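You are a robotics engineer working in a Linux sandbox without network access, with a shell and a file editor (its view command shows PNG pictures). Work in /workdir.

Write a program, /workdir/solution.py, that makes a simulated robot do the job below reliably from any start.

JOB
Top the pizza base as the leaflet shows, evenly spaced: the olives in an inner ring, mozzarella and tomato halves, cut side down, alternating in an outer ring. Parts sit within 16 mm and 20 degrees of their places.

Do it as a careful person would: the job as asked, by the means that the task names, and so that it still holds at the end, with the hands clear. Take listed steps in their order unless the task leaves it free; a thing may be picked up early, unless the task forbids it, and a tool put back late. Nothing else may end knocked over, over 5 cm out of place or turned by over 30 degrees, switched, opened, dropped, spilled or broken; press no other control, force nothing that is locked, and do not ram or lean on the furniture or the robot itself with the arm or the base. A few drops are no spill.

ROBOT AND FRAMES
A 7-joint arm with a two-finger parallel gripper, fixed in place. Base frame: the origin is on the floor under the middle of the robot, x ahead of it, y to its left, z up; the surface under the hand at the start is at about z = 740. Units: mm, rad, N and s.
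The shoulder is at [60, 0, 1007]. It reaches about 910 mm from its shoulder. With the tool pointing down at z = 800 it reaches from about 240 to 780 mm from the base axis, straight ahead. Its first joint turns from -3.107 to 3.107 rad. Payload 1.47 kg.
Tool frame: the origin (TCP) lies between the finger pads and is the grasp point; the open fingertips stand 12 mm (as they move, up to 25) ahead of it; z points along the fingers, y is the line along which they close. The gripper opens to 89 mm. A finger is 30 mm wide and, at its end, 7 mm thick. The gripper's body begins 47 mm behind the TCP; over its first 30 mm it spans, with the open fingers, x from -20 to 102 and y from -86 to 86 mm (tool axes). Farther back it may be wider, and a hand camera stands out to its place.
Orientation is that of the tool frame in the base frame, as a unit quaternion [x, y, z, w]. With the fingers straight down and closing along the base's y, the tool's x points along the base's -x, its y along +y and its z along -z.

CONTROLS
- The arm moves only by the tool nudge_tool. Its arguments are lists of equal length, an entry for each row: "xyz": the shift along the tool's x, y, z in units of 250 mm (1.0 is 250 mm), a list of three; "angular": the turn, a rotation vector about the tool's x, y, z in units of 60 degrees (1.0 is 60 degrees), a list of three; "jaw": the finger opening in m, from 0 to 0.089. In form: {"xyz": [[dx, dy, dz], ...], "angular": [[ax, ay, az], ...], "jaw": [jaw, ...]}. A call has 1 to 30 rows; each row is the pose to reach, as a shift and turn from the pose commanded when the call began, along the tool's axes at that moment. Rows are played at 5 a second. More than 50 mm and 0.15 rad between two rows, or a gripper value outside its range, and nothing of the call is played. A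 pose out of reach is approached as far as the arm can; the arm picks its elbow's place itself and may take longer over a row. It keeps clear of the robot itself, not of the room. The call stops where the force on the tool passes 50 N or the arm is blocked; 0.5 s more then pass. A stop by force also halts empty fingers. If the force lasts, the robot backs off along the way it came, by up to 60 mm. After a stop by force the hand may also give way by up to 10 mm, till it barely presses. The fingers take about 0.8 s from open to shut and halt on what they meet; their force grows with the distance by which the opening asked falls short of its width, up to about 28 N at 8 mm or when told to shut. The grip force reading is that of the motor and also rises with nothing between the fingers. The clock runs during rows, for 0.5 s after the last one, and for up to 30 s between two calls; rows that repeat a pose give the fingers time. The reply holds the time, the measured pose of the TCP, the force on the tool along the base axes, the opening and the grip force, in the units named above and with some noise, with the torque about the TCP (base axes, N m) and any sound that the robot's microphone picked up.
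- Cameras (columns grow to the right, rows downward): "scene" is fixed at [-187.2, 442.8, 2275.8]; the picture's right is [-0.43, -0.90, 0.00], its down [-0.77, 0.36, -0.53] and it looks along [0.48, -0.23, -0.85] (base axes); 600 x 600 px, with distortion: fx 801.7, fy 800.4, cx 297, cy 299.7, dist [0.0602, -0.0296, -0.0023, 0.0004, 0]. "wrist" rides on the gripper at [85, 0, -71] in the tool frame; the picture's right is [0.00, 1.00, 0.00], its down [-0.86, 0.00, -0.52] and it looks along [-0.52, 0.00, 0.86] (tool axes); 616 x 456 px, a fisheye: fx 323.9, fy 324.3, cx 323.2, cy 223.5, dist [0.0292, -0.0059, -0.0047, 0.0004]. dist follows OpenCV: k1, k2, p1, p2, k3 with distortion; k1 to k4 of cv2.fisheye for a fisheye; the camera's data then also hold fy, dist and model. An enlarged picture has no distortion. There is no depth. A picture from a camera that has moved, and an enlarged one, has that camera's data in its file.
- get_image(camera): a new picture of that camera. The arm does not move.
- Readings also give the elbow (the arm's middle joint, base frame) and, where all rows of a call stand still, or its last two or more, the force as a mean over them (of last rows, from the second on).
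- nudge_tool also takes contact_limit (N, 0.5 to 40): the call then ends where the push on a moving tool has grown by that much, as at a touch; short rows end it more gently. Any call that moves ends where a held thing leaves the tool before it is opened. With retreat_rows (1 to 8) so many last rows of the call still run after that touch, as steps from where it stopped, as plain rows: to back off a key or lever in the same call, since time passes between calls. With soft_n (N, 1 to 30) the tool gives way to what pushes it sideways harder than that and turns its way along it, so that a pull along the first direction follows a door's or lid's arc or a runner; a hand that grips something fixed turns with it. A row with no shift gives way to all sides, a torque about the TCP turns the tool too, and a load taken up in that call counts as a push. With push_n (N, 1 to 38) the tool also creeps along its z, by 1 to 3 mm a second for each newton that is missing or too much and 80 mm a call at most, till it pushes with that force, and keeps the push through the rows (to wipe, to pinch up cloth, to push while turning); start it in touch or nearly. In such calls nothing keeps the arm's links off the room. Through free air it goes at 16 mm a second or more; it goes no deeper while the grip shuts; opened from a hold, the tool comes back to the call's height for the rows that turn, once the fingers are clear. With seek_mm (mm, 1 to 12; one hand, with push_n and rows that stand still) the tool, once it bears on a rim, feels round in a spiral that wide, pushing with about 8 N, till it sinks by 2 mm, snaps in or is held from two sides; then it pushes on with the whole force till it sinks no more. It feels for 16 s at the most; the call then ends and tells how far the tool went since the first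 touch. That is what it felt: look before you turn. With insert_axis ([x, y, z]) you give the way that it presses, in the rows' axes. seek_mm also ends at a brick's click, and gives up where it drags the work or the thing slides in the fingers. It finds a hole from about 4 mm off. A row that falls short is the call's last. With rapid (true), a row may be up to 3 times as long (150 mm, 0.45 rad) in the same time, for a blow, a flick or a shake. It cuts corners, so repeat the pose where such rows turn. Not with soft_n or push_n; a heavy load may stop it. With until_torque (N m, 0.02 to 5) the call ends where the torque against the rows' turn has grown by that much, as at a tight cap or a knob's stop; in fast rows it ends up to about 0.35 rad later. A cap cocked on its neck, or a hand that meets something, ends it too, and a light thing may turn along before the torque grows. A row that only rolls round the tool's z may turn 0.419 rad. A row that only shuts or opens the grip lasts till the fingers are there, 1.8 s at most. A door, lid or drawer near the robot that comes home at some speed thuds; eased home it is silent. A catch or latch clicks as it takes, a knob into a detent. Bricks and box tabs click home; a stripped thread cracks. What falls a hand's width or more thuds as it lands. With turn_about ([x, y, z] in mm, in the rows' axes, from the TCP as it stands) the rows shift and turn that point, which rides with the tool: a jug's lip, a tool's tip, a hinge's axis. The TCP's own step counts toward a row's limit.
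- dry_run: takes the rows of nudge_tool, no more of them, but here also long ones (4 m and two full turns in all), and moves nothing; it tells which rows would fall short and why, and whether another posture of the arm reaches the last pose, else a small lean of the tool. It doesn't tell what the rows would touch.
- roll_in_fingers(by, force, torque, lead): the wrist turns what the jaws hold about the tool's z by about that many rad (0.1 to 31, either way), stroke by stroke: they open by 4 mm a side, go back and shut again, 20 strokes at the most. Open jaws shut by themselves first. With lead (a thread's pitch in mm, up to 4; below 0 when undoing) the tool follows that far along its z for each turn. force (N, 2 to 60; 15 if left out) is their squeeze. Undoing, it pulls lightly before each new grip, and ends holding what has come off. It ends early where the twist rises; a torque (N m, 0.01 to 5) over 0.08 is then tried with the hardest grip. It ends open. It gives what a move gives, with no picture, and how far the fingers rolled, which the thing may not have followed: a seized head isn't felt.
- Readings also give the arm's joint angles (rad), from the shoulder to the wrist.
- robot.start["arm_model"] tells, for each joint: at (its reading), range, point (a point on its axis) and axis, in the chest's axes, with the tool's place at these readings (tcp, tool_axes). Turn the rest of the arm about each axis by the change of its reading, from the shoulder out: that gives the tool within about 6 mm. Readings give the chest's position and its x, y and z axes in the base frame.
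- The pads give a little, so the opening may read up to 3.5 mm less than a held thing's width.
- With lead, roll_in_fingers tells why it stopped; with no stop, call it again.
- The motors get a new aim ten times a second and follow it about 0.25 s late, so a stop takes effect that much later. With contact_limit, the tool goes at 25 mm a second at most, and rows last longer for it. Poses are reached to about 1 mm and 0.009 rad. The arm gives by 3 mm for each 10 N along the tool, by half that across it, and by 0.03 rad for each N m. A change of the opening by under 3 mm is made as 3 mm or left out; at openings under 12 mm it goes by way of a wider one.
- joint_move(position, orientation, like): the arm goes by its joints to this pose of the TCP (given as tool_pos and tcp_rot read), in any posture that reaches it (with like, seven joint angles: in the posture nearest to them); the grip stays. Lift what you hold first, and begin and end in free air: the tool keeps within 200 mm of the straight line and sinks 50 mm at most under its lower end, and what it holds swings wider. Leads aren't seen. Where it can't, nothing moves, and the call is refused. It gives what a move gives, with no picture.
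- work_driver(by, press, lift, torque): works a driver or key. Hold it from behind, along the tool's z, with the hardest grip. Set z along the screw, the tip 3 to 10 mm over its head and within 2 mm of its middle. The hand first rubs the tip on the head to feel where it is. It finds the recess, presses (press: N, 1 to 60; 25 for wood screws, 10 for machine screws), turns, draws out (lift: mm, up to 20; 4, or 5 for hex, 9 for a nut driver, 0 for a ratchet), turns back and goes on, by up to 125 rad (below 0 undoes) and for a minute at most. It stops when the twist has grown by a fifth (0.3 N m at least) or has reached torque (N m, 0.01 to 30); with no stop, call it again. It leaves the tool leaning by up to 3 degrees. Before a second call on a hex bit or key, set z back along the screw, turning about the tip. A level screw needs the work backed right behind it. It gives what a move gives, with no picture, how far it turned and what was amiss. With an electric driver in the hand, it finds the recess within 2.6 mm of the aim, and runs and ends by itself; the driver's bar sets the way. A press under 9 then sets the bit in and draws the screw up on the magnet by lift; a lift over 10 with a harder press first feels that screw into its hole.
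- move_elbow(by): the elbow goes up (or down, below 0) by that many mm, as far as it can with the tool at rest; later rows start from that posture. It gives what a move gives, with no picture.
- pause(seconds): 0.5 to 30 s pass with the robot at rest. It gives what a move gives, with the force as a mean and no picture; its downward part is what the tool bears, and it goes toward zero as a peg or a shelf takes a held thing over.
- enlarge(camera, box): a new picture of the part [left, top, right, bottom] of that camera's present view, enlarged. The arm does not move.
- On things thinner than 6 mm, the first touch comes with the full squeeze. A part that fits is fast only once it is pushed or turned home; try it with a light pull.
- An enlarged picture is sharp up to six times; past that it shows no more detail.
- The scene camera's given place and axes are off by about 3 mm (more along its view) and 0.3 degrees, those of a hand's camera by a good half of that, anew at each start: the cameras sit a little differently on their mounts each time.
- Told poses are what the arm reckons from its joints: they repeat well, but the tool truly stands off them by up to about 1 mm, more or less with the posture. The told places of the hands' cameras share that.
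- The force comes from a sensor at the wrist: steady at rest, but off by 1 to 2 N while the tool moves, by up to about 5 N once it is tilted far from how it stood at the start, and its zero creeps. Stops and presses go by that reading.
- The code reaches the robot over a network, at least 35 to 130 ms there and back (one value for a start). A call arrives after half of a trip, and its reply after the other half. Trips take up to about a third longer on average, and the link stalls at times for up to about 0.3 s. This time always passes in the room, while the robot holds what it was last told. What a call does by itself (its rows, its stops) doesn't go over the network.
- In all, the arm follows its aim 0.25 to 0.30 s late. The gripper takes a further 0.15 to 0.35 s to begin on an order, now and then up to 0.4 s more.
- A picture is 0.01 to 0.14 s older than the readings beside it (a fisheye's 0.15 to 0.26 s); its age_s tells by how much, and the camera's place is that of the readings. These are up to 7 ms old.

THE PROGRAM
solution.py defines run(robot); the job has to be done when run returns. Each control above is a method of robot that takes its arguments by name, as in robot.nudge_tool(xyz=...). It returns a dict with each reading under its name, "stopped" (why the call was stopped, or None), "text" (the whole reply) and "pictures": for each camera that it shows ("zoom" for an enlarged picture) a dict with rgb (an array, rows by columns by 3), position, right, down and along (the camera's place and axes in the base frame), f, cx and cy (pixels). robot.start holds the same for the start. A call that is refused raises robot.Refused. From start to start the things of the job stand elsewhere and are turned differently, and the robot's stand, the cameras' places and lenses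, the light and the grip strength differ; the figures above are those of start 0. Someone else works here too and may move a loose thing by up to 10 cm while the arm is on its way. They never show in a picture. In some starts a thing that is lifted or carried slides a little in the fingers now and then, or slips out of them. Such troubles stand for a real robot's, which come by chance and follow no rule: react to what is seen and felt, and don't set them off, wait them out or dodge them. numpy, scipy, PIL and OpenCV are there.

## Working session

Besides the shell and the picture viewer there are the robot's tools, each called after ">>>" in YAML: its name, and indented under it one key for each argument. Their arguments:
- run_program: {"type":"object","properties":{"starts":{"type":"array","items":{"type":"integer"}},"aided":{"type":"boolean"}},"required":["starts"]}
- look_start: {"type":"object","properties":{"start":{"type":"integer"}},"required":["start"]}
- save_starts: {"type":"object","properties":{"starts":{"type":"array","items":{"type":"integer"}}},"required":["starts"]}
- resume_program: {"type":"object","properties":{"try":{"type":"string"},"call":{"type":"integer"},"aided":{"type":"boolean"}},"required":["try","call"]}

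Start 0 reads:
time_s: 0.0
tool_pos: [512.6, -27.6, 1012.1]
tcp_rot: [-0.001, 1.0, 0.0, 0.0]
ft_force: [0.0, 0.0, 0.0]
wrist_torque: [0.0, 0.0, 0.0]
finger_gap: 88.8
finger_force: 0.1
joint angles: [1.628, -0.785, -1.276, 1.944, -0.745, 1.504, -2.618]
elbow: [121.0, -192.9, 1225.0]
chest position: [-0.0, 0.2, 1007.0]
chest axes: [[1.0, 0.0004, 0.0], [-0.0004, 1.0, 0.0], [0.0, 0.0, 1.0]]
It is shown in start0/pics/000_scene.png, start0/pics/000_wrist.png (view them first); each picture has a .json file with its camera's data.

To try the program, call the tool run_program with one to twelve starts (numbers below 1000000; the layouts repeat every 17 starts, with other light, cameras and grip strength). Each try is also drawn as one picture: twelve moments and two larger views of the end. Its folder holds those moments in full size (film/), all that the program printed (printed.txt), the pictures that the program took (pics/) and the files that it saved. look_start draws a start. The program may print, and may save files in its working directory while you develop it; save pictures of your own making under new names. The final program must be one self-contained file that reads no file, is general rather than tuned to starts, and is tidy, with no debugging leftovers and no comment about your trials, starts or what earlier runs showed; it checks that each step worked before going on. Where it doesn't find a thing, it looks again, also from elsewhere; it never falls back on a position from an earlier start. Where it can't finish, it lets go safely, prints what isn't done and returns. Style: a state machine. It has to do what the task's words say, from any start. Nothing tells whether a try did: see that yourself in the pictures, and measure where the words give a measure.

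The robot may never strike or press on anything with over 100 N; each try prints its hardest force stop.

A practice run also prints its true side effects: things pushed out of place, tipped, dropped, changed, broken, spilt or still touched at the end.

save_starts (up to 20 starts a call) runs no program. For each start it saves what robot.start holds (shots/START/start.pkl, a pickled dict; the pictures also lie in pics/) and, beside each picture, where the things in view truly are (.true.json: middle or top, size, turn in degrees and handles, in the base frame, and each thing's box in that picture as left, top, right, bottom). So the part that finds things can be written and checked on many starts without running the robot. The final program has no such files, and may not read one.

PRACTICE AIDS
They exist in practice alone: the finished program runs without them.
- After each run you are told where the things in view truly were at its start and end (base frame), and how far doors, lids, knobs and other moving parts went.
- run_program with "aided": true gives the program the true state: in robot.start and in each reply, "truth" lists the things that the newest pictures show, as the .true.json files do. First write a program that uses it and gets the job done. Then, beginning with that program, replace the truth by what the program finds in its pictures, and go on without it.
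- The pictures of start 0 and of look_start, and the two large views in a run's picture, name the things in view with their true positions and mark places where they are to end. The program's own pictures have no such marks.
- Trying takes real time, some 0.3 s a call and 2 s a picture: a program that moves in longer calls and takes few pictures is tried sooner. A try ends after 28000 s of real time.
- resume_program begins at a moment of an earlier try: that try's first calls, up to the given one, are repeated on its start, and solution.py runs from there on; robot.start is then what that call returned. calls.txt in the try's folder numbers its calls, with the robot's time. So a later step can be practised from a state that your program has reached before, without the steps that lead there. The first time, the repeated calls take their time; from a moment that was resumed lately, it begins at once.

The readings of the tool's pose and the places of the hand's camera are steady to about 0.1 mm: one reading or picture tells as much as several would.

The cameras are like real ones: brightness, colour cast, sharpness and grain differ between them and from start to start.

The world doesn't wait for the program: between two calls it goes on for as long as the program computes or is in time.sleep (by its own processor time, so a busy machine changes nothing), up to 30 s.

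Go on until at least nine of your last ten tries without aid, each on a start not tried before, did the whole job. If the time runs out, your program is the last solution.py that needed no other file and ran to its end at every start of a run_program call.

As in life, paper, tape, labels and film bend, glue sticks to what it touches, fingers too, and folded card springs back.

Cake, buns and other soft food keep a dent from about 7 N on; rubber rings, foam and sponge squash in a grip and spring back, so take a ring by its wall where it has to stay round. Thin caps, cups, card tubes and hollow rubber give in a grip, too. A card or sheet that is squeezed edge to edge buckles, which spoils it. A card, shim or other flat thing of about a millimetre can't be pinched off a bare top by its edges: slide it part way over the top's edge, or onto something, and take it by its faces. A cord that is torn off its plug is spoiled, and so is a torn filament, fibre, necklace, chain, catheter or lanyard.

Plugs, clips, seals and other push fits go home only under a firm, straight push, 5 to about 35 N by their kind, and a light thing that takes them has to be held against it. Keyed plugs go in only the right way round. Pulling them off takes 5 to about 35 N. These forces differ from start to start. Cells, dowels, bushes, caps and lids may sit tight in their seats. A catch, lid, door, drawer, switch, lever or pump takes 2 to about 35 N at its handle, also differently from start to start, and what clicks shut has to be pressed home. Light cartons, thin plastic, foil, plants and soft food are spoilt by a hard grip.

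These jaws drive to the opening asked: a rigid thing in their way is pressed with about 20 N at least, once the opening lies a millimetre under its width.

```bash
cd /workdir; ls -laR . | head -50; cat start0/pics/*.json; python3 -c "import cv2, scipy, numpy; print(cv2.__version__, scipy.__version__, numpy.__version__)"; nproc; free -g
```

```text
.:
total 16
drwxr-xr-x  4 agent agent 4096 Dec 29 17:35 .
drwxr-xr-x 22 root  root  4096 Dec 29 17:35 ..
drwxr-xr-x  2 agent agent 4096 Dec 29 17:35 pics
drwxr-xr-x  3 agent agent 4096 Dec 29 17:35 start0

./pics:
total 8
drwxr-xr-x 2 agent agent 4096 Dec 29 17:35 .
drwxr-xr-x 4 agent agent 4096 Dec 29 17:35 ..

./start0:
total 12
drwxr-xr-x 3 agent agent 4096 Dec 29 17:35 .
drwxr-xr-x 4 agent agent 4096 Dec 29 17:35 ..
drwxr-xr-x 2 agent agent 4096 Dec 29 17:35 pics

./start0/pics:
total 828
drwxr-xr-x 2 agent agent   4096 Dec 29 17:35 .
drwxr-xr-x 3 agent agent   4096 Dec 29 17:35 ..
-rw-r--r-- 1 agent agent    274 Jan  1  1970 000_scene.json
-rw-r--r-- 1 agent agent 468883 Jan  1  1970 000_scene.png
-rw-r--r-- 1 agent agent    269 Jan  1  1970 000_wrist.json
-rw-r--r-- 1 agent agent 360154 Jan  1  1970 000_wrist.png
{"position": [-187.2, 442.8, 2275.8], "right": [-0.4293, -0.9032, 0.0], "down": [-0.7659, 0.3641, -0.53], "along": [0.4786, -0.2275, -0.848], "f": 801.7, "cx": 297.0, "cy": 299.7, "fy": 800.4, "dist": [0.0602, -0.0296, -0.0023, 0.0004, 0], "model": "radial", "age_s": 0.111}{"position": [427.2, -27.5, 1082.6], "right": [0.0002, 1.0, -0.0004], "down": [0.8555, -0.0, 0.5179], "along": [0.5179, -0.0004, -0.8555], "f": 323.9, "cx": 323.2, "cy": 223.5, "fy": 324.3, "dist": [0.0292, -0.0059, -0.0047, 0.0004], "model": "fisheye", "age_s": 0.179}4.12.0 1.16.1 2.3.5
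2
               total        used        free      shared  buff/cache   available
Mem:               3           0           3           0           0           3
Swap:              0           0           0
```

View /workdir/start0/pics/000_scene.png

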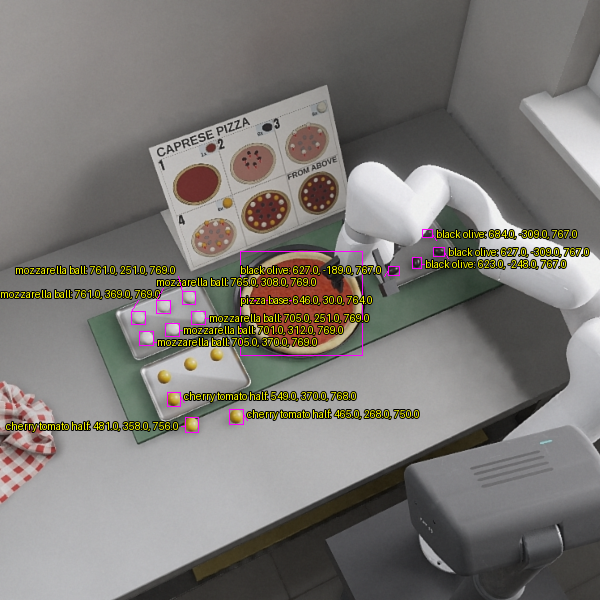

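View /workdir/start0/pics/000_wrist.png

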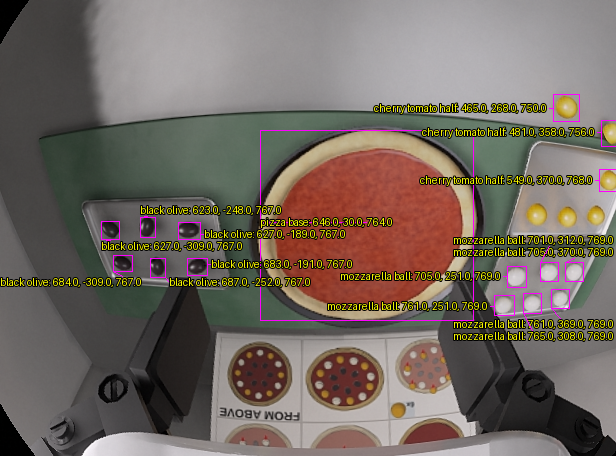

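>>> save_starts:
  starts: [0,1,2,3,4,5,6,7,8,9,10,11,12,13,14,15,16]

```text
shots/0: start.pkl, pics/000_scene.true.json, pics/000_wrist.true.json
shots/1: start.pkl, pics/000_scene.true.json, pics/000_wrist.true.json
shots/2: start.pkl, pics/000_scene.true.json, pics/000_wrist.true.json
shots/3: start.pkl, pics/000_scene.true.json, pics/000_wrist.true.json
shots/4: start.pkl, pics/000_scene.true.json, pics/000_wrist.true.json
shots/5: start.pkl, pics/000_scene.true.json, pics/000_wrist.true.json
shots/6: start.pkl, pics/000_scene.true.json, pics/000_wrist.true.json
shots/7: start.pkl, pics/000_scene.true.json, pics/000_wrist.true.json
shots/8: start.pkl, pics/000_scene.true.json, pics/000_wrist.true.json
shots/9: start.pkl, pics/000_scene.true.json, pics/000_wrist.true.json
shots/10: start.pkl, pics/000_scene.true.json, pics/000_wrist.true.json
shots/11: start.pkl, pics/000_scene.true.json, pics/000_wrist.true.json
shots/12: start.pkl, pics/000_scene.true.json, pics/000_wrist.true.json
shots/13: start.pkl, pics/000_scene.true.json, pics/000_wrist.true.json
shots/14: start.pkl, pics/000_scene.true.json, pics/000_wrist.true.json
shots/15: start.pkl, pics/000_scene.true.json, pics/000_wrist.true.json
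shots/16: start.pkl, pics/000_scene.true.json, pics/000_wrist.true.json
```

>>> look_start:
  start: 1

```text
time_s: 0.0
tool_pos: [418.9, -189.3, 1046.9]
tcp_rot: [0.0, 1.0, 0.0, 0.001]
ft_force: [0.0, 0.0, 0.0]
wrist_torque: [0.0, 0.0, 0.0]
finger_gap: 88.9
finger_force: 0.0
joint angles: [-0.73, -0.257, 0.215, 2.072, 0.056, 1.321, 2.606]
elbow: [49.2, 25.1, 1303.0]
chest position: [-0.0, 0.1, 1007.0]
chest axes: [[1.0, 0.0004, 0.0], [-0.0004, 1.0, 0.0], [0.0, 0.0, 1.0]]
pictures: runs/002_start1/pics/000_scene.png, runs/002_start1/pics/000_wrist.png
```

```bash
cd /workdir; ls; ls shots/0 shots/0/pics; cat shots/0/pics/000_scene.true.json; python3 -c "
import pickle
d=pickle.load(open('shots/0/start.pkl','rb'))
for k,v in d.items():
    if k!='pictures': print(k,v)
for k,v in d['pictures'].items():
    print(k,{a:(b if a!='rgb' else b.shape) for a,b in v.items()})
"
```

```text
pics
runs
shots
start0
shots/0:
pics
start.pkl

shots/0/pics:
000_scene.json
000_scene.png
000_scene.true.json
000_wrist.json
000_wrist.png
000_wrist.true.json
{"time_s": 0.0, "things": [{"name": "pizza base", "centre": [646.0, 30.0, 764.0], "size": [264.0, 264.0, 14.0], "yaw": 18.0, "tilt": 0, "foot_top_z": [757.0, 771.0], "box": [240, 251, 362, 355]}, {"name": "black olive", "centre": [627.0, -189.0, 767.0], "size": [25.0, 19.0, 19.0], "yaw": -90.0, "tilt": 0, "foot_top_z": [758.0, 777.0], "box": [388, 266, 399, 275]}, {"name": "black olive", "centre": [623.0, -248.0, 767.0], "size": [25.0, 19.0, 19.0], "yaw": -23.0, "tilt": 0, "foot_top_z": [758.0, 777.0], "box": [412, 257, 421, 268]}, {"name": "black olive", "centre": [627.0, -309.0, 767.0], "size": [25.0, 19.0, 19.0], "yaw": 44.0, "tilt": 0, "foot_top_z": [758.0, 777.0], "box": [433, 247, 444, 256]}, {"name": "black olive", "centre":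 [683.0, -191.0, 767.0], "size": [25.0, 19.0, 19.0], "yaw": 111.0, "tilt": 0, "foot_top_z": [758.0, 777.0]}, {"name": "black olive", "centre": [687.0, -252.0, 767.0], "size": [25.0, 19.0, 19.0], "yaw": 178.0, "tilt": 0, "foot_top_z": [758.0, 777.0]}, {"name": "black olive", "centre": [684.0, -309.0, 767.0], "size": [25.0, 19.0, 19.0], "yaw": -115.0, "tilt": 0, "foot_top_z": [758.0, 777.0], "box": [422, 229, 432, 237]}, {"name": "mozzarella ball", "centre": [705.0, 370.0, 769.0], "size": [30.0, 28.0, 22.0], "yaw": -90.0, "tilt": 0, "foot_top_z": [758.0, 780.0], "box": [139, 331, 153, 345]}, {"name": "mozzarella ball", "centre": [701.0, 312.0, 769.0], "size": [30.0, 28.0, 22.0], "yaw": -23.0, "tilt": 0, "foot_top_z": [758.0, 780.0], "box": [165, 323, 179, 336]}, {"name": "mozzarella ball", "centre": [705.0, 251.0, 769.0], "size": [30.0, 28.0, 22.0], "yaw": 44.0, "tilt": 0, "foot_top_z": [758.0, 780.0], "box": [191, 311, 205, 324]}, {"name": "mozzarella ball", "centre": [761.0, 369.0, 769.0], "size": [30.0, 28.0, 22.0], "yaw": 111.0, "tilt": 0, "foot_top_z": [758.0, 780.0], "box": [131, 311, 145, 324]}, {"name": "mozzarella ball", "centre": [765.0, 308.0, 769.0], "size": [30.0, 28.0, 22.0], "yaw": 178.0, "tilt": 0, "foot_top_z": [758.0, 780.0], "box": [156, 300, 170, 313]}, {"name": "mozzarella ball", "centre": [761.0, 251.0, 769.0], "size": [30.0, 28.0, 22.0], "yaw": -115.0, "tilt": 0, "foot_top_z": [758.0, 780.0], "box": [182, 291, 195, 304]}, {"name": "cherry tomato half", "centre": [549.0, 370.0, 768.0], "size": [28.0, 26.0, 20.0], "yaw": -90.0, "tilt": 0, "foot_top_z": [758.0, 778.0], "box": [167, 392, 180, 406]}, {"name": "cherry tomato half", "centre": [481.0, 358.0, 756.0], "size": [28.0, 26.0, 20.0], "yaw": 54.0, "tilt": 46, "foot_top_z": [736.0, 776.0], "box": [185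, 417, 198, 432]}, {"name": "cherry tomato half", "centre": [465.0, 268.0, 750.0], "size": [28.0, 26.0, 20.0], "yaw": 161.0, "tilt": 0, "foot_top_z": [740.0, 760.0], "box": [229, 409, 243, 424]}]}stopped None
text time_s: 0.0
tool_pos: [512.6, -27.6, 1012.1]
tcp_rot: [-0.001, 1.0, 0.0, 0.0]
ft_force: [0.0, 0.0, 0.0]
wrist_torque: [0.0, 0.0, 0.0]
finger_gap: 88.8
finger_force: 0.1
joint angles: [1.628, -0.785, -1.276, 1.944, -0.745, 1.504, -2.618]
elbow: [121.0, -192.9, 1225.0]
chest position: [-0.0, 0.2, 1007.0]
chest axes: [[1.0, 0.0004, 0.0], [-0.0004, 1.0, 0.0], [0.0, 0.0, 1.0]]
time_s 0.0
tool_pos [512.6, -27.6, 1012.1]
tcp_rot [-0.001, 1.0, 0.0, 0.0]
ft_force [0.0, 0.0, 0.0]
wrist_torque [0.0, 0.0, 0.0]
finger_gap 88.8
finger_force 0.1
joint angles [1.628, -0.785, -1.276, 1.944, -0.745, 1.504, -2.618]
elbow [121.0, -192.9, 1225.0]
chest position [-0.0, 0.2, 1007.0]
chest axes [[1.0, 0.0004, 0.0], [-0.0004, 1.0, 0.0], [0.0, 0.0, 1.0]]
arm_model {'at': [1.62804, -0.78522, -1.27636, 1.94377, -0.74543, 1.5043, -2.61852], 'range': [[-3.05433, 3.05433], [-2.02458, 2.05949], [-3.05433, 3.05433], [-0.05236, 3.15905], [-3.05433, 3.05433], [-1.65806, 3.10669], [-3.05433, 3.05433]], 'point': [[60.0, 0.0, 0.0], [60.0, 0.0, 0.0], [71.8, -206.8, 207.2], [121.4, -193.2, 218.0], [446.9, -65.8, 252.0], [446.9, -65.8, 252.0], [512.7, -27.9, 155.0]], 'axis': [[0.0, 0.0, 1.0], [-0.9984, -0.0572, 0.0], [0.0404, -0.7058, 0.7073], [-0.3285, 0.6591, 0.6765], [0.864, 0.499, -0.0667], [-0.5002, 0.8659, -0.0004], [0.0001, -0.0005, -1.0]], 'slides': [False, False, False, False, False, False, False], 'tcp': [512.7, -27.9, 5.2], 'tool_axes': [[-1.0, -0.0008, -0.0001], [-0.0008, 1.0, -0.0005], [0.0001, -0.0005, -1.0]]}
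scene {'position': array([-187.2,  442.8, 2275.8]), 'right': array([-0.4293, -0.9032,  0.    ]), 'down': array([-0.7659,  0.3641, -0.53  ]), 'along': array([ 0.4786, -0.2275, -0.848 ]), 'f': 801.7, 'cx': 297.0, 'cy': 299.7, 'fy': 800.4, 'dist': array([ 0.0602, -0.0296, -0.0023,  0.0004,  0.    ]), 'model': 'radial', 'age_s': 0.111, 'rgb': (600, 600, 3)}
wrist {'position': array([ 427.2,  -27.5, 1082.6]), 'right': array([ 2.e-04,  1.e+00, -4.e-04]), 'down': array([ 0.8555, -0.    ,  0.5179]), 'along': array([ 5.179e-01, -4.000e-04, -8.555e-01]), 'f': 323.9, 'cx': 323.2, 'cy': 223.5, 'fy': 324.3, 'dist': array([ 0.0292, -0.0059, -0.0047,  0.0004]), 'model': 'fisheye', 'age_s': 0.179, 'rgb': (456, 616, 3)}
```

View /workdir/runs/002_start1/pics/000_scene.png

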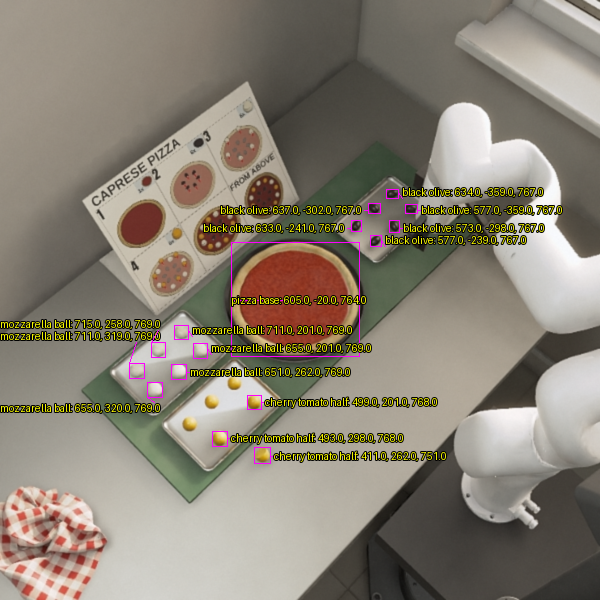

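View /workdir/runs/002_start1/pics/000_wrist.png

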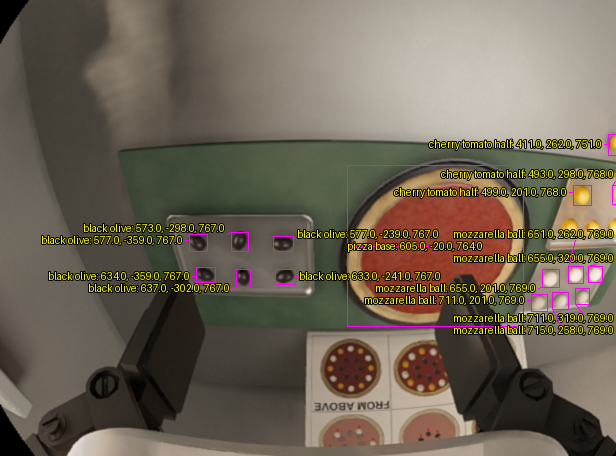

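```bash
cd /workdir; mkdir -p my; python3 -c "
import pickle, numpy as np, cv2, json
ims=[]
for s in range(17):
    d=pickle.load(open(f'shots/{s}/start.pkl','rb'))
    im=d['pictures']['scene']['rgb'][:,:,::-1].copy()
    cv2.putText(im,str(s),(10,30),0,1,(0,255,255),2)
    ims.append(im)
ims.append(np.zeros_like(ims[0]))
for k in range(3):
    a=ims[k*6:k*6+6]
    cv2.imwrite(f'my/m{k}.png',np.vstack([np.hstack(a[:3]),np.hstack(a[3:])]))
for s in range(17):
    th={}
    for c in ['scene','wrist']:
        for t in json.load(open(f'shots/{s}/pics/000_{c}.true.json'))['things']:
            th[(t['name'],tuple(t['centre']))]=t
    d=pickle.load(open(f'shots/{s}/start.pkl','rb'))
    print('==',s,d['tool_pos'],d['tcp_rot'])
    from collections import Counter
    print(Counter((k[0],tuple(t['size'])) for k,t in th.items()))
    for k,t in th.items():
        if 'pizza' in k[0] or 'tomato' in k[0] or t['tilt']: print('  ',k,t['yaw'],t['tilt'],t['foot_top_z'])
"
```

```text
== 0 [512.6, -27.6, 1012.1] [-0.001, 1.0, 0.0, 0.0]
Counter({('black olive', (25.0, 19.0, 19.0)): 6, ('mozzarella ball', (30.0, 28.0, 22.0)): 6, ('cherry tomato half', (28.0, 26.0, 20.0)): 3, ('pizza base', (264.0, 264.0, 14.0)): 1})
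   ('pizza base', (646.0, 30.0, 764.0)) 18.0 0 [757.0, 771.0]
   ('cherry tomato half', (549.0, 370.0, 768.0)) -90.0 0 [758.0, 778.0]
   ('cherry tomato half', (481.0, 358.0, 756.0)) 54.0 46 [736.0, 776.0]
   ('cherry tomato half', (465.0, 268.0, 750.0)) 161.0 0 [740.0, 760.0]
== 1 [418.9, -189.3, 1046.9] [0.0, 1.0, 0.0, 0.001]
Counter({('black olive', (25.0, 19.0, 19.0)): 6, ('mozzarella ball', (30.0, 28.0, 22.0)): 6, ('cherry tomato half', (28.0, 26.0, 20.0)): 3, ('pizza base', (264.0, 264.0, 14.0)): 1})
   ('pizza base', (605.0, -20.0, 764.0)) -90.0 0 [757.0, 771.0]
   ('cherry tomato half', (411.0, 262.0, 751.0)) -87.0 135 [735.0, 767.0]
   ('cherry tomato half', (493.0, 298.0, 768.0)) -11.0 0 [758.0, 778.0]
   ('cherry tomato half', (499.0, 201.0, 768.0)) 44.0 0 [758.0, 778.0]
== 2 [298.5, -271.3, 998.3] [-0.002, 1.0, -0.001, 0.0]
Counter({('black olive', (25.0, 19.0, 19.0)): 6, ('mozzarella ball', (30.0, 28.0, 22.0)): 6, ('cherry tomato half', (28.0, 26.0, 20.0)): 3, ('pizza base', (264.0, 264.0, 14.0)): 1})
   ('pizza base', (605.0, -70.0, 764.0)) -90.0 0 [757.0, 771.0]
   ('cherry tomato half', (504.0, 209.0, 768.0)) 101.0 0 [758.0, 778.0]
   ('cherry tomato half', (431.0, 229.0, 756.0)) 24.0 37 [737.0, 774.0]
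   ('cherry tomato half', (411.0, 145.0, 750.0)) -133.0 180 [740.0, 760.0]
== 3 [462.5, 243.4, 997.3] [-0.002, 1.0, -0.002, 0.0]
Counter({('black olive', (25.0, 19.0, 19.0)): 6, ('mozzarella ball', (30.0, 28.0, 22.0)): 6, ('cherry tomato half', (28.0, 26.0, 20.0)): 3, ('pizza base', (264.0, 264.0, 14.0)): 1})
   ('pizza base', (655.0, -120.0, 764.0)) -90.0 0 [757.0, 771.0]
   ('cherry tomato half', (549.0, 220.0, 768.0)) -90.0 0 [758.0, 778.0]
   ('cherry tomato half', (473.0, 166.0, 750.0)) 122.0 0 [740.0, 760.0]
   ('cherry tomato half', (478.0, 114.0, 750.0)) 64.0 0 [740.0, 760.0]
== 4 [385.9, 250.9, 1102.9] [-0.001, 1.0, 0.0, 0.0]
Counter({('black olive', (25.0, 19.0, 19.0)): 6, ('mozzarella ball', (30.0, 28.0, 22.0)): 6, ('cherry tomato half', (28.0, 26.0, 20.0)): 3, ('pizza base', (264.0, 264.0, 14.0)): 1})
   ('pizza base', (605.0, -70.0, 764.0)) -90.0 0 [757.0, 771.0]
   ('cherry tomato half', (431.0, 262.0, 756.0)) -166.0 43 [737.0, 775.0]
   ('cherry tomato half', (475.0, 196.0, 768.0)) -90.0 0 [758.0, 778.0]
   ('cherry tomato half', (430.0, 121.0, 756.0)) -49.0 38 [736.0, 775.0]
== 5 [385.7, -326.2, 1004.6] [-0.001, 1.0, 0.0, 0.0]
Counter({('black olive', (25.0, 19.0, 19.0)): 6, ('mozzarella ball', (30.0, 28.0, 22.0)): 6, ('cherry tomato half', (28.0, 26.0, 20.0)): 3, ('pizza base', (264.0, 264.0, 14.0)): 1})
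   ('pizza base', (605.0, -70.0, 764.0)) -90.0 0 [757.0, 771.0]
   ('cherry tomato half', (410.0, 267.0, 751.0)) 67.0 135 [731.0, 771.0]
   ('cherry tomato half', (483.0, 205.0, 768.0)) -118.0 0 [758.0, 778.0]
   ('cherry tomato half', (499.0, 151.0, 768.0)) 44.0 0 [758.0, 778.0]
== 6 [415.9, -202.9, 1069.8] [0.001, 1.0, 0.0, -0.001]
Counter({('black olive', (25.0, 19.0, 19.0)): 6, ('mozzarella ball', (30.0, 28.0, 22.0)): 6, ('cherry tomato half', (28.0, 26.0, 20.0)): 3, ('pizza base', (264.0, 264.0, 14.0)): 1})
   ('pizza base', (605.0, -120.0, 764.0)) -90.0 0 [757.0, 771.0]
   ('cherry tomato half', (499.0, 220.0, 768.0)) -90.0 0 [758.0, 778.0]
   ('cherry tomato half', (429.0, 216.0, 756.0)) -147.0 36 [737.0, 774.0]
   ('cherry tomato half', (399.0, 102.0, 750.0)) 73.0 0 [740.0, 760.0]
== 7 [384.7, 75.4, 1095.5] [0.0, 1.0, 0.0, 0.0]
Counter({('black olive', (25.0, 19.0, 19.0)): 6, ('mozzarella ball', (30.0, 28.0, 22.0)): 6, ('cherry tomato half', (28.0, 26.0, 20.0)): 3, ('pizza base', (264.0, 264.0, 14.0)): 1})
   ('pizza base', (605.0, -70.0, 764.0)) -90.0 0 [757.0, 771.0]
   ('cherry tomato half', (479.0, 209.0, 768.0)) 110.0 0 [758.0, 778.0]
   ('cherry tomato half', (425.0, 193.0, 750.0)) -161.0 0 [740.0, 760.0]
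   ('cherry tomato half', (416.0, 132.0, 751.0)) -62.0 135 [731.0, 771.0]
== 8 [433.1, 45.1, 1069.0] [0.0, 1.0, -0.001, 0.0]
Counter({('black olive', (25.0, 19.0, 19.0)): 6, ('mozzarella ball', (30.0, 28.0, 22.0)): 6, ('cherry tomato half', (28.0, 26.0, 20.0)): 3, ('pizza base', (264.0, 264.0, 14.0)): 1})
   ('pizza base', (605.0, -20.0, 764.0)) -90.0 0 [757.0, 771.0]
   ('cherry tomato half', (420.0, 282.0, 750.0)) 25.0 0 [740.0, 760.0]
   ('cherry tomato half', (495.0, 289.0, 768.0)) -159.0 0 [758.0, 778.0]
   ('cherry tomato half', (423.0, 212.0, 750.0)) -157.0 0 [740.0, 760.0]
== 9 [384.7, -164.5, 1056.9] [0.001, 1.0, 0.0, 0.001]
Counter({('black olive', (25.0, 19.0, 19.0)): 6, ('mozzarella ball', (30.0, 28.0, 22.0)): 6, ('cherry tomato half', (28.0, 26.0, 20.0)): 3, ('pizza base', (264.0, 264.0, 14.0)): 1})
   ('pizza base', (605.0, -70.0, 764.0)) -90.0 0 [757.0, 771.0]
   ('cherry tomato half', (493.0, 204.0, 768.0)) -71.0 0 [758.0, 778.0]
   ('cherry tomato half', (420.0, 264.0, 752.0)) 80.0 110 [731.0, 773.0]
   ('cherry tomato half', (430.0, 169.0, 756.0)) 96.0 39 [740.0, 772.0]
== 10 [433.2, -164.1, 1037.0] [0.0, 1.0, 0.0, 0.001]
Counter({('black olive', (25.0, 19.0, 19.0)): 6, ('mozzarella ball', (30.0, 28.0, 22.0)): 6, ('cherry tomato half', (28.0, 26.0, 20.0)): 3, ('pizza base', (264.0, 264.0, 14.0)): 1})
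   ('pizza base', (605.0, -70.0, 764.0)) -90.0 0 [757.0, 771.0]
   ('cherry tomato half', (476.0, 225.0, 768.0)) 129.0 0 [758.0, 778.0]
   ('cherry tomato half', (395.0, 196.0, 750.0)) -42.0 0 [740.0, 760.0]
   ('cherry tomato half', (421.0, 100.0, 750.0)) -163.0 0 [740.0, 760.0]
== 11 [370.7, 125.8, 1003.9] [0.0, 1.0, 0.0, 0.0]
Counter({('black olive', (25.0, 19.0, 19.0)): 6, ('mozzarella ball', (30.0, 28.0, 22.0)): 6, ('cherry tomato half', (28.0, 26.0, 20.0)): 3, ('pizza base', (264.0, 264.0, 14.0)): 1})
   ('pizza base', (655.0, -20.0, 764.0)) -90.0 0 [757.0, 771.0]
   ('cherry tomato half', (473.0, 263.0, 750.0)) -14.0 0 [740.0, 760.0]
   ('cherry tomato half', (458.0, 316.0, 750.0)) -155.0 0 [740.0, 760.0]
   ('cherry tomato half', (451.0, 186.0, 750.0)) 112.0 0 [740.0, 760.0]
== 12 [388.5, 166.0, 1014.9] [-0.001, 1.0, 0.0, 0.001]
Counter({('black olive', (25.0, 19.0, 19.0)): 6, ('mozzarella ball', (30.0, 28.0, 22.0)): 6, ('cherry tomato half', (28.0, 26.0, 20.0)): 3, ('pizza base', (264.0, 264.0, 14.0)): 1})
   ('pizza base', (605.0, 30.0, 764.0)) -90.0 0 [757.0, 771.0]
   ('cherry tomato half', (499.0, 370.0, 768.0)) -90.0 0 [758.0, 778.0]
   ('cherry tomato half', (495.0, 312.0, 768.0)) -23.0 0 [758.0, 778.0]
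   ('cherry tomato half', (427.0, 269.0, 750.0)) -43.0 0 [740.0, 760.0]
== 13 [360.3, -13.7, 1102.6] [0.0, 1.0, 0.0, 0.0]
Counter({('black olive', (25.0, 19.0, 19.0)): 6, ('mozzarella ball', (30.0, 28.0, 22.0)): 6, ('cherry tomato half', (28.0, 26.0, 20.0)): 3, ('pizza base', (264.0, 264.0, 14.0)): 1})
   ('pizza base', (605.0, -120.0, 764.0)) -90.0 0 [757.0, 771.0]
   ('cherry tomato half', (428.0, 207.0, 750.0)) 169.0 0 [740.0, 760.0]
   ('cherry tomato half', (418.0, 147.0, 750.0)) 51.0 0 [740.0, 760.0]
   ('cherry tomato half', (430.0, 86.0, 756.0)) 92.0 36 [740.0, 771.0]
== 14 [402.0, 351.2, 1052.5] [0.001, 1.0, -0.001, -0.001]
Counter({('black olive', (25.0, 19.0, 19.0)): 6, ('mozzarella ball', (30.0, 28.0, 22.0)): 6, ('cherry tomato half', (28.0, 26.0, 20.0)): 3, ('pizza base', (264.0, 264.0, 14.0)): 1})
   ('pizza base', (655.0, -70.0, 764.0)) -90.0 0 [757.0, 771.0]
   ('cherry tomato half', (552.0, 253.0, 768.0)) 93.0 0 [758.0, 778.0]
   ('cherry tomato half', (445.0, 256.0, 750.0)) 126.0 0 [740.0, 760.0]
   ('cherry tomato half', (451.0, 111.0, 750.0)) 176.0 0 [740.0, 760.0]
== 15 [479.5, -36.4, 1014.0] [0.0, 1.0, 0.0, 0.0]
Counter({('black olive', (25.0, 19.0, 19.0)): 6, ('mozzarella ball', (30.0, 28.0, 22.0)): 6, ('cherry tomato half', (28.0, 26.0, 20.0)): 3, ('pizza base', (264.0, 264.0, 14.0)): 1})
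   ('pizza base', (605.0, -70.0, 764.0)) -90.0 0 [757.0, 771.0]
   ('cherry tomato half', (414.0, 233.0, 750.0)) -147.0 0 [740.0, 760.0]
   ('cherry tomato half', (495.0, 212.0, 768.0)) -23.0 0 [758.0, 778.0]
   ('cherry tomato half', (403.0, 110.0, 750.0)) 140.0 0 [740.0, 760.0]
== 16 [382.1, 84.2, 1091.4] [-0.001, 1.0, 0.0, -0.001]
Counter({('black olive', (25.0, 19.0, 19.0)): 6, ('mozzarella ball', (30.0, 28.0, 22.0)): 6, ('cherry tomato half', (28.0, 26.0, 20.0)): 3, ('pizza base', (264.0, 264.0, 14.0)): 1})
   ('pizza base', (655.0, -120.0, 764.0)) -90.0 0 [757.0, 771.0]
   ('cherry tomato half', (474.0, 202.0, 750.0)) -1.0 0 [740.0, 760.0]
   ('cherry tomato half', (555.0, 197.0, 768.0)) -158.0 0 [758.0, 778.0]
   ('cherry tomato half', (549.0, 101.0, 768.0)) 44.0 0 [758.0, 778.0]
```

View /workdir/my/m0.png

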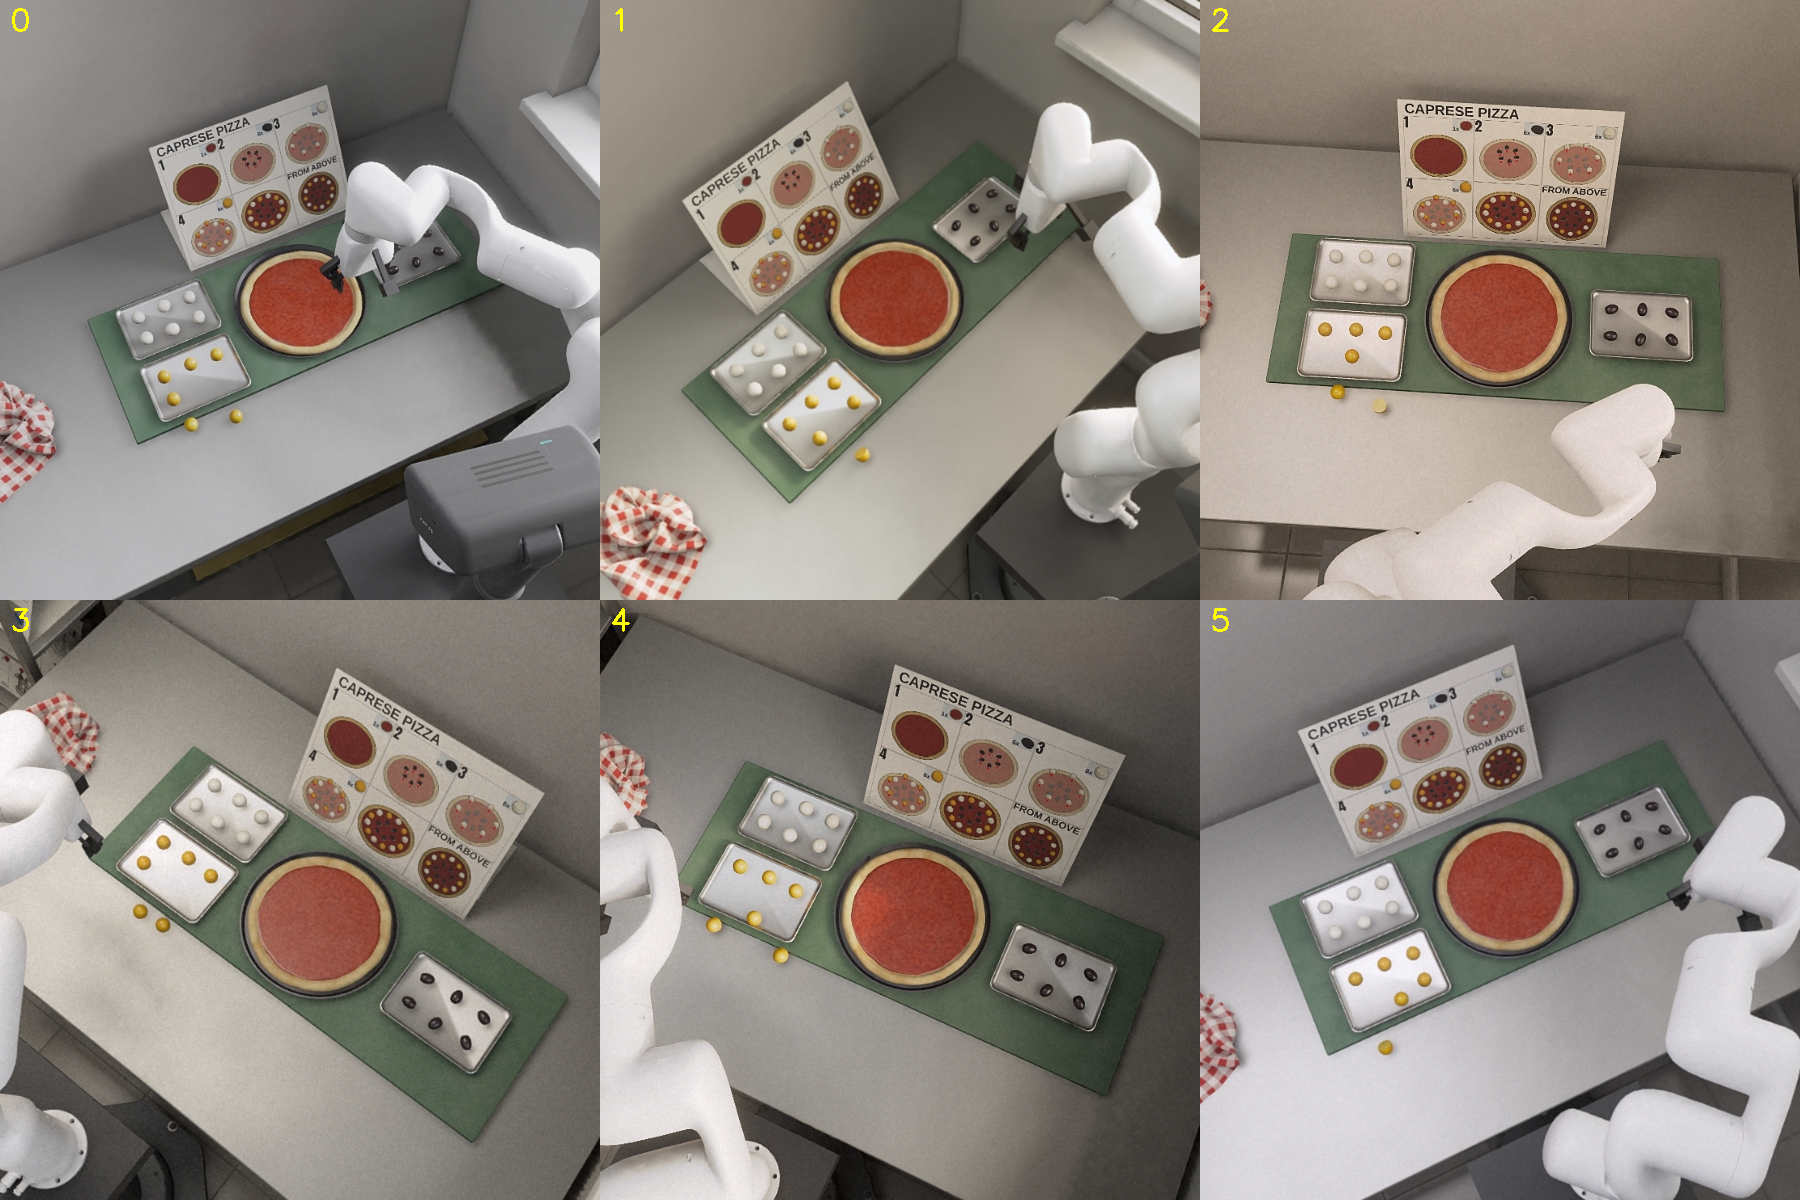

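View /workdir/my/m1.png

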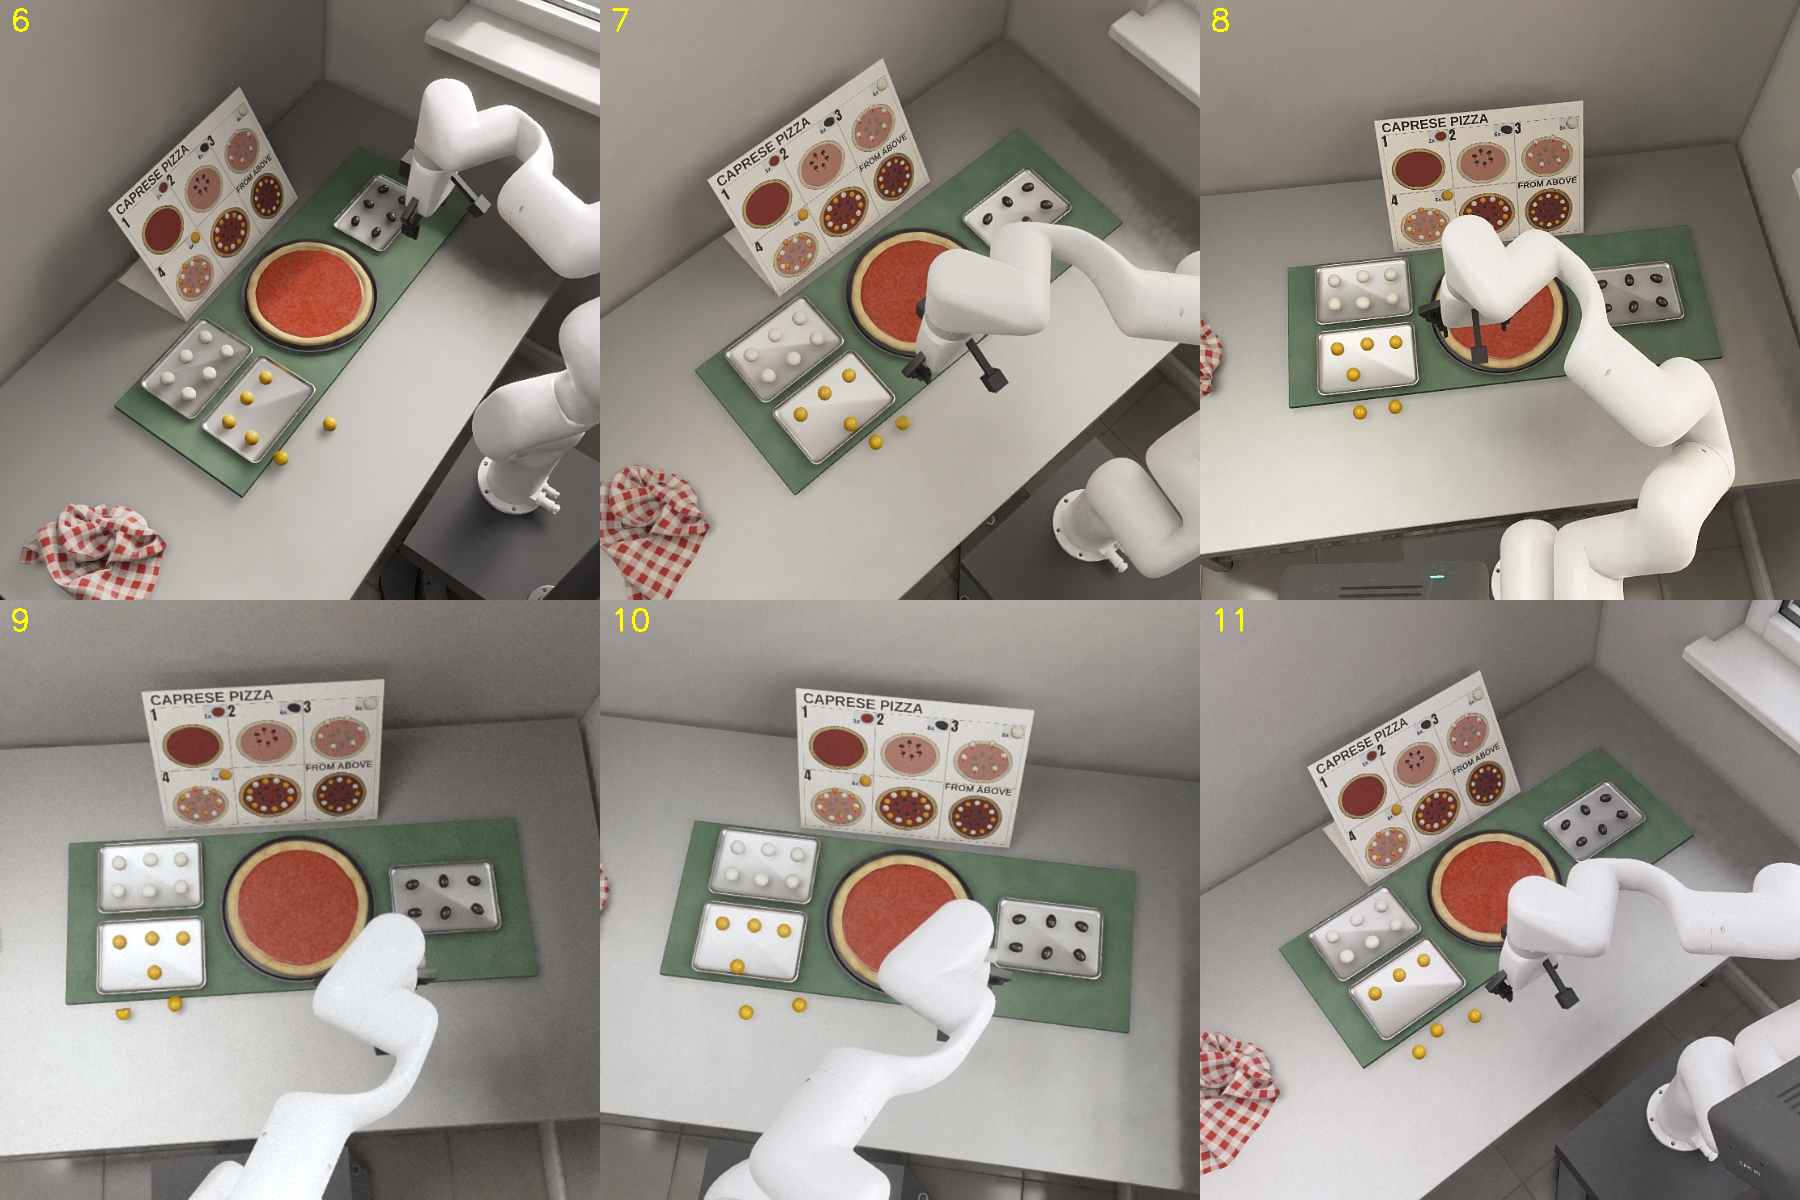

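View /workdir/my/m2.png

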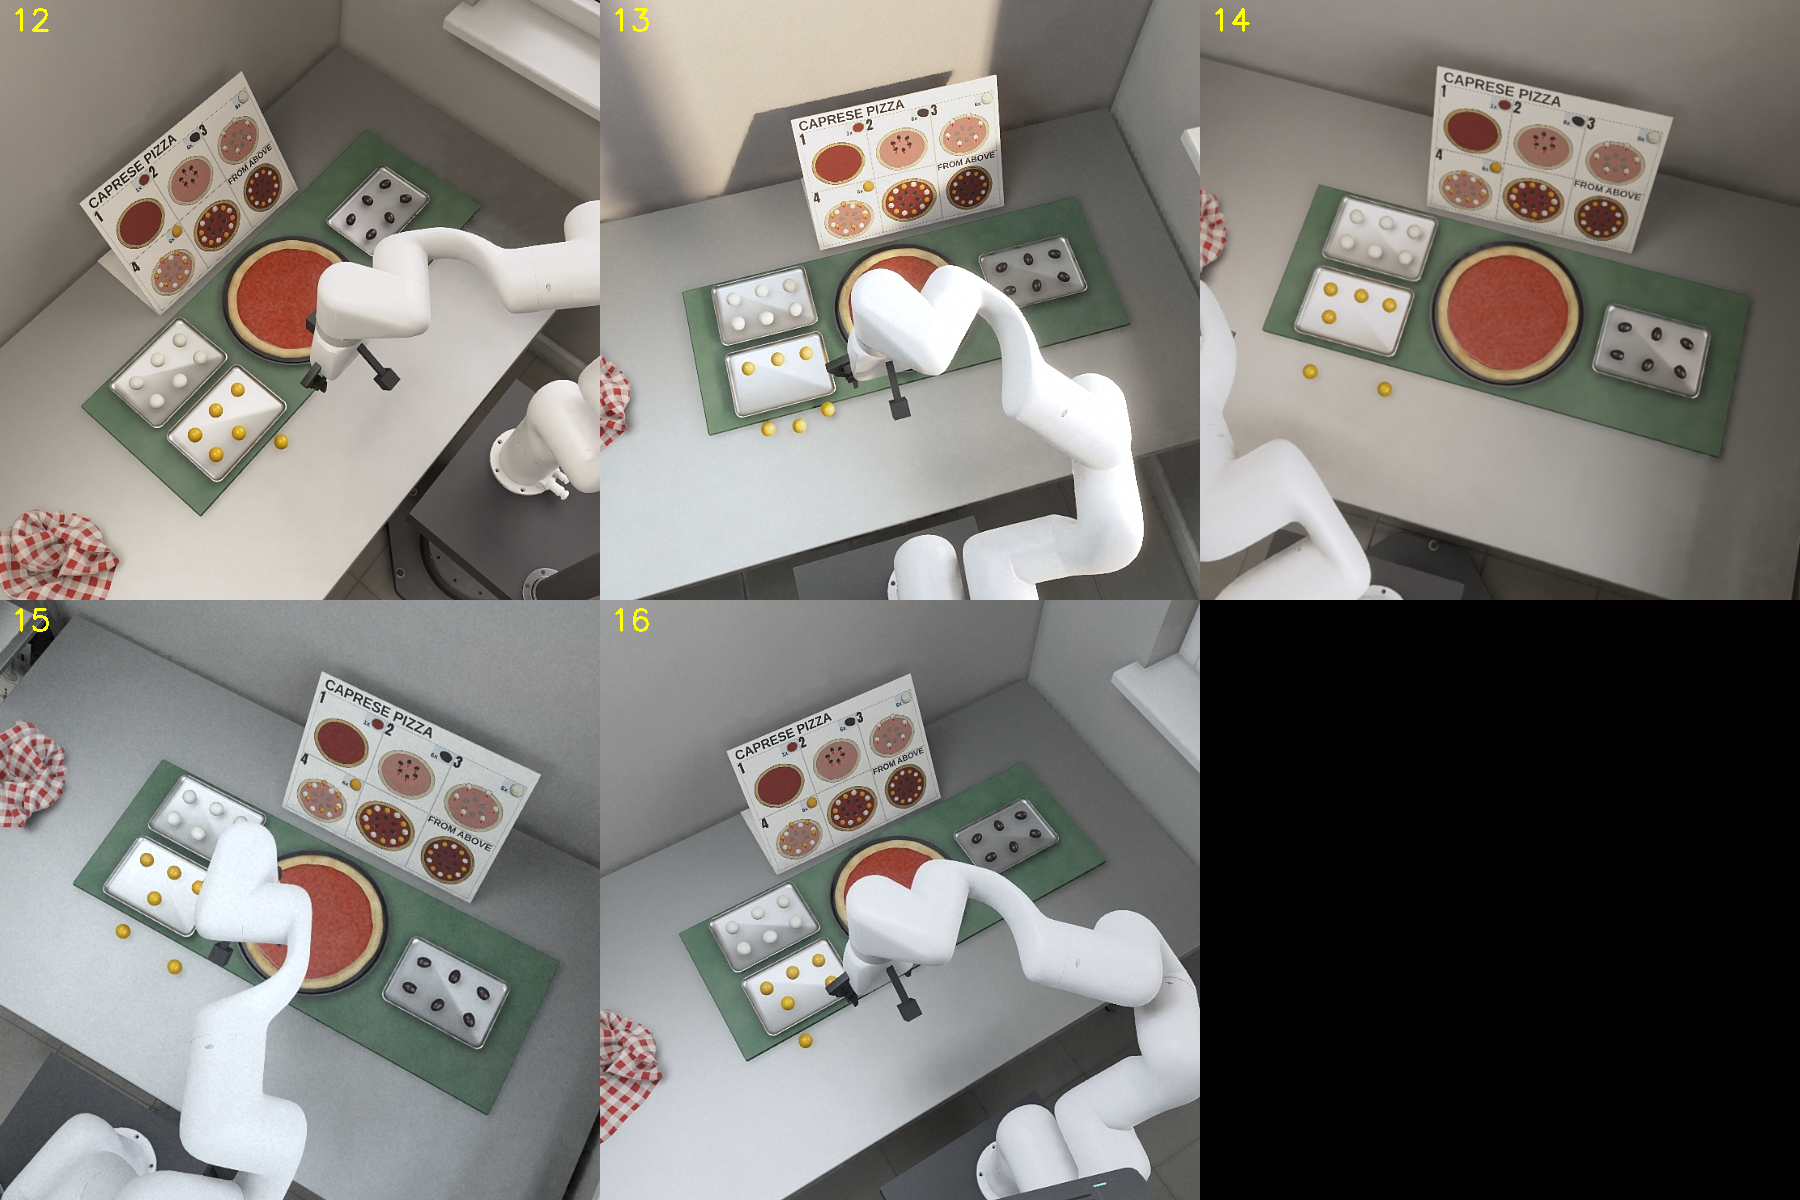

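```bash
cd /workdir; cat > solution.py <<'EOF'
import numpy as np
def run(robot):
    for box in ([190,90,430,260],[340,170,420,250],[270,180,345,250],[270,115,350,190],[340,120,425,195],[205,175,285,245],[110,365,210,425],[100,230,230,390],[380,280,500,370],[215,235,385,395]):
        r=robot.enlarge(camera='scene',box=box)
        print({k:(v if k!='rgb' else v.shape) for k,v in r['pictures']['zoom'].items()})
    print(r['text'])
    print(r.keys())
    print(robot.start.get('truth'))
    print([a for a in dir(robot) if not a.startswith('_')])
EOF
```

```text
(no output)
```

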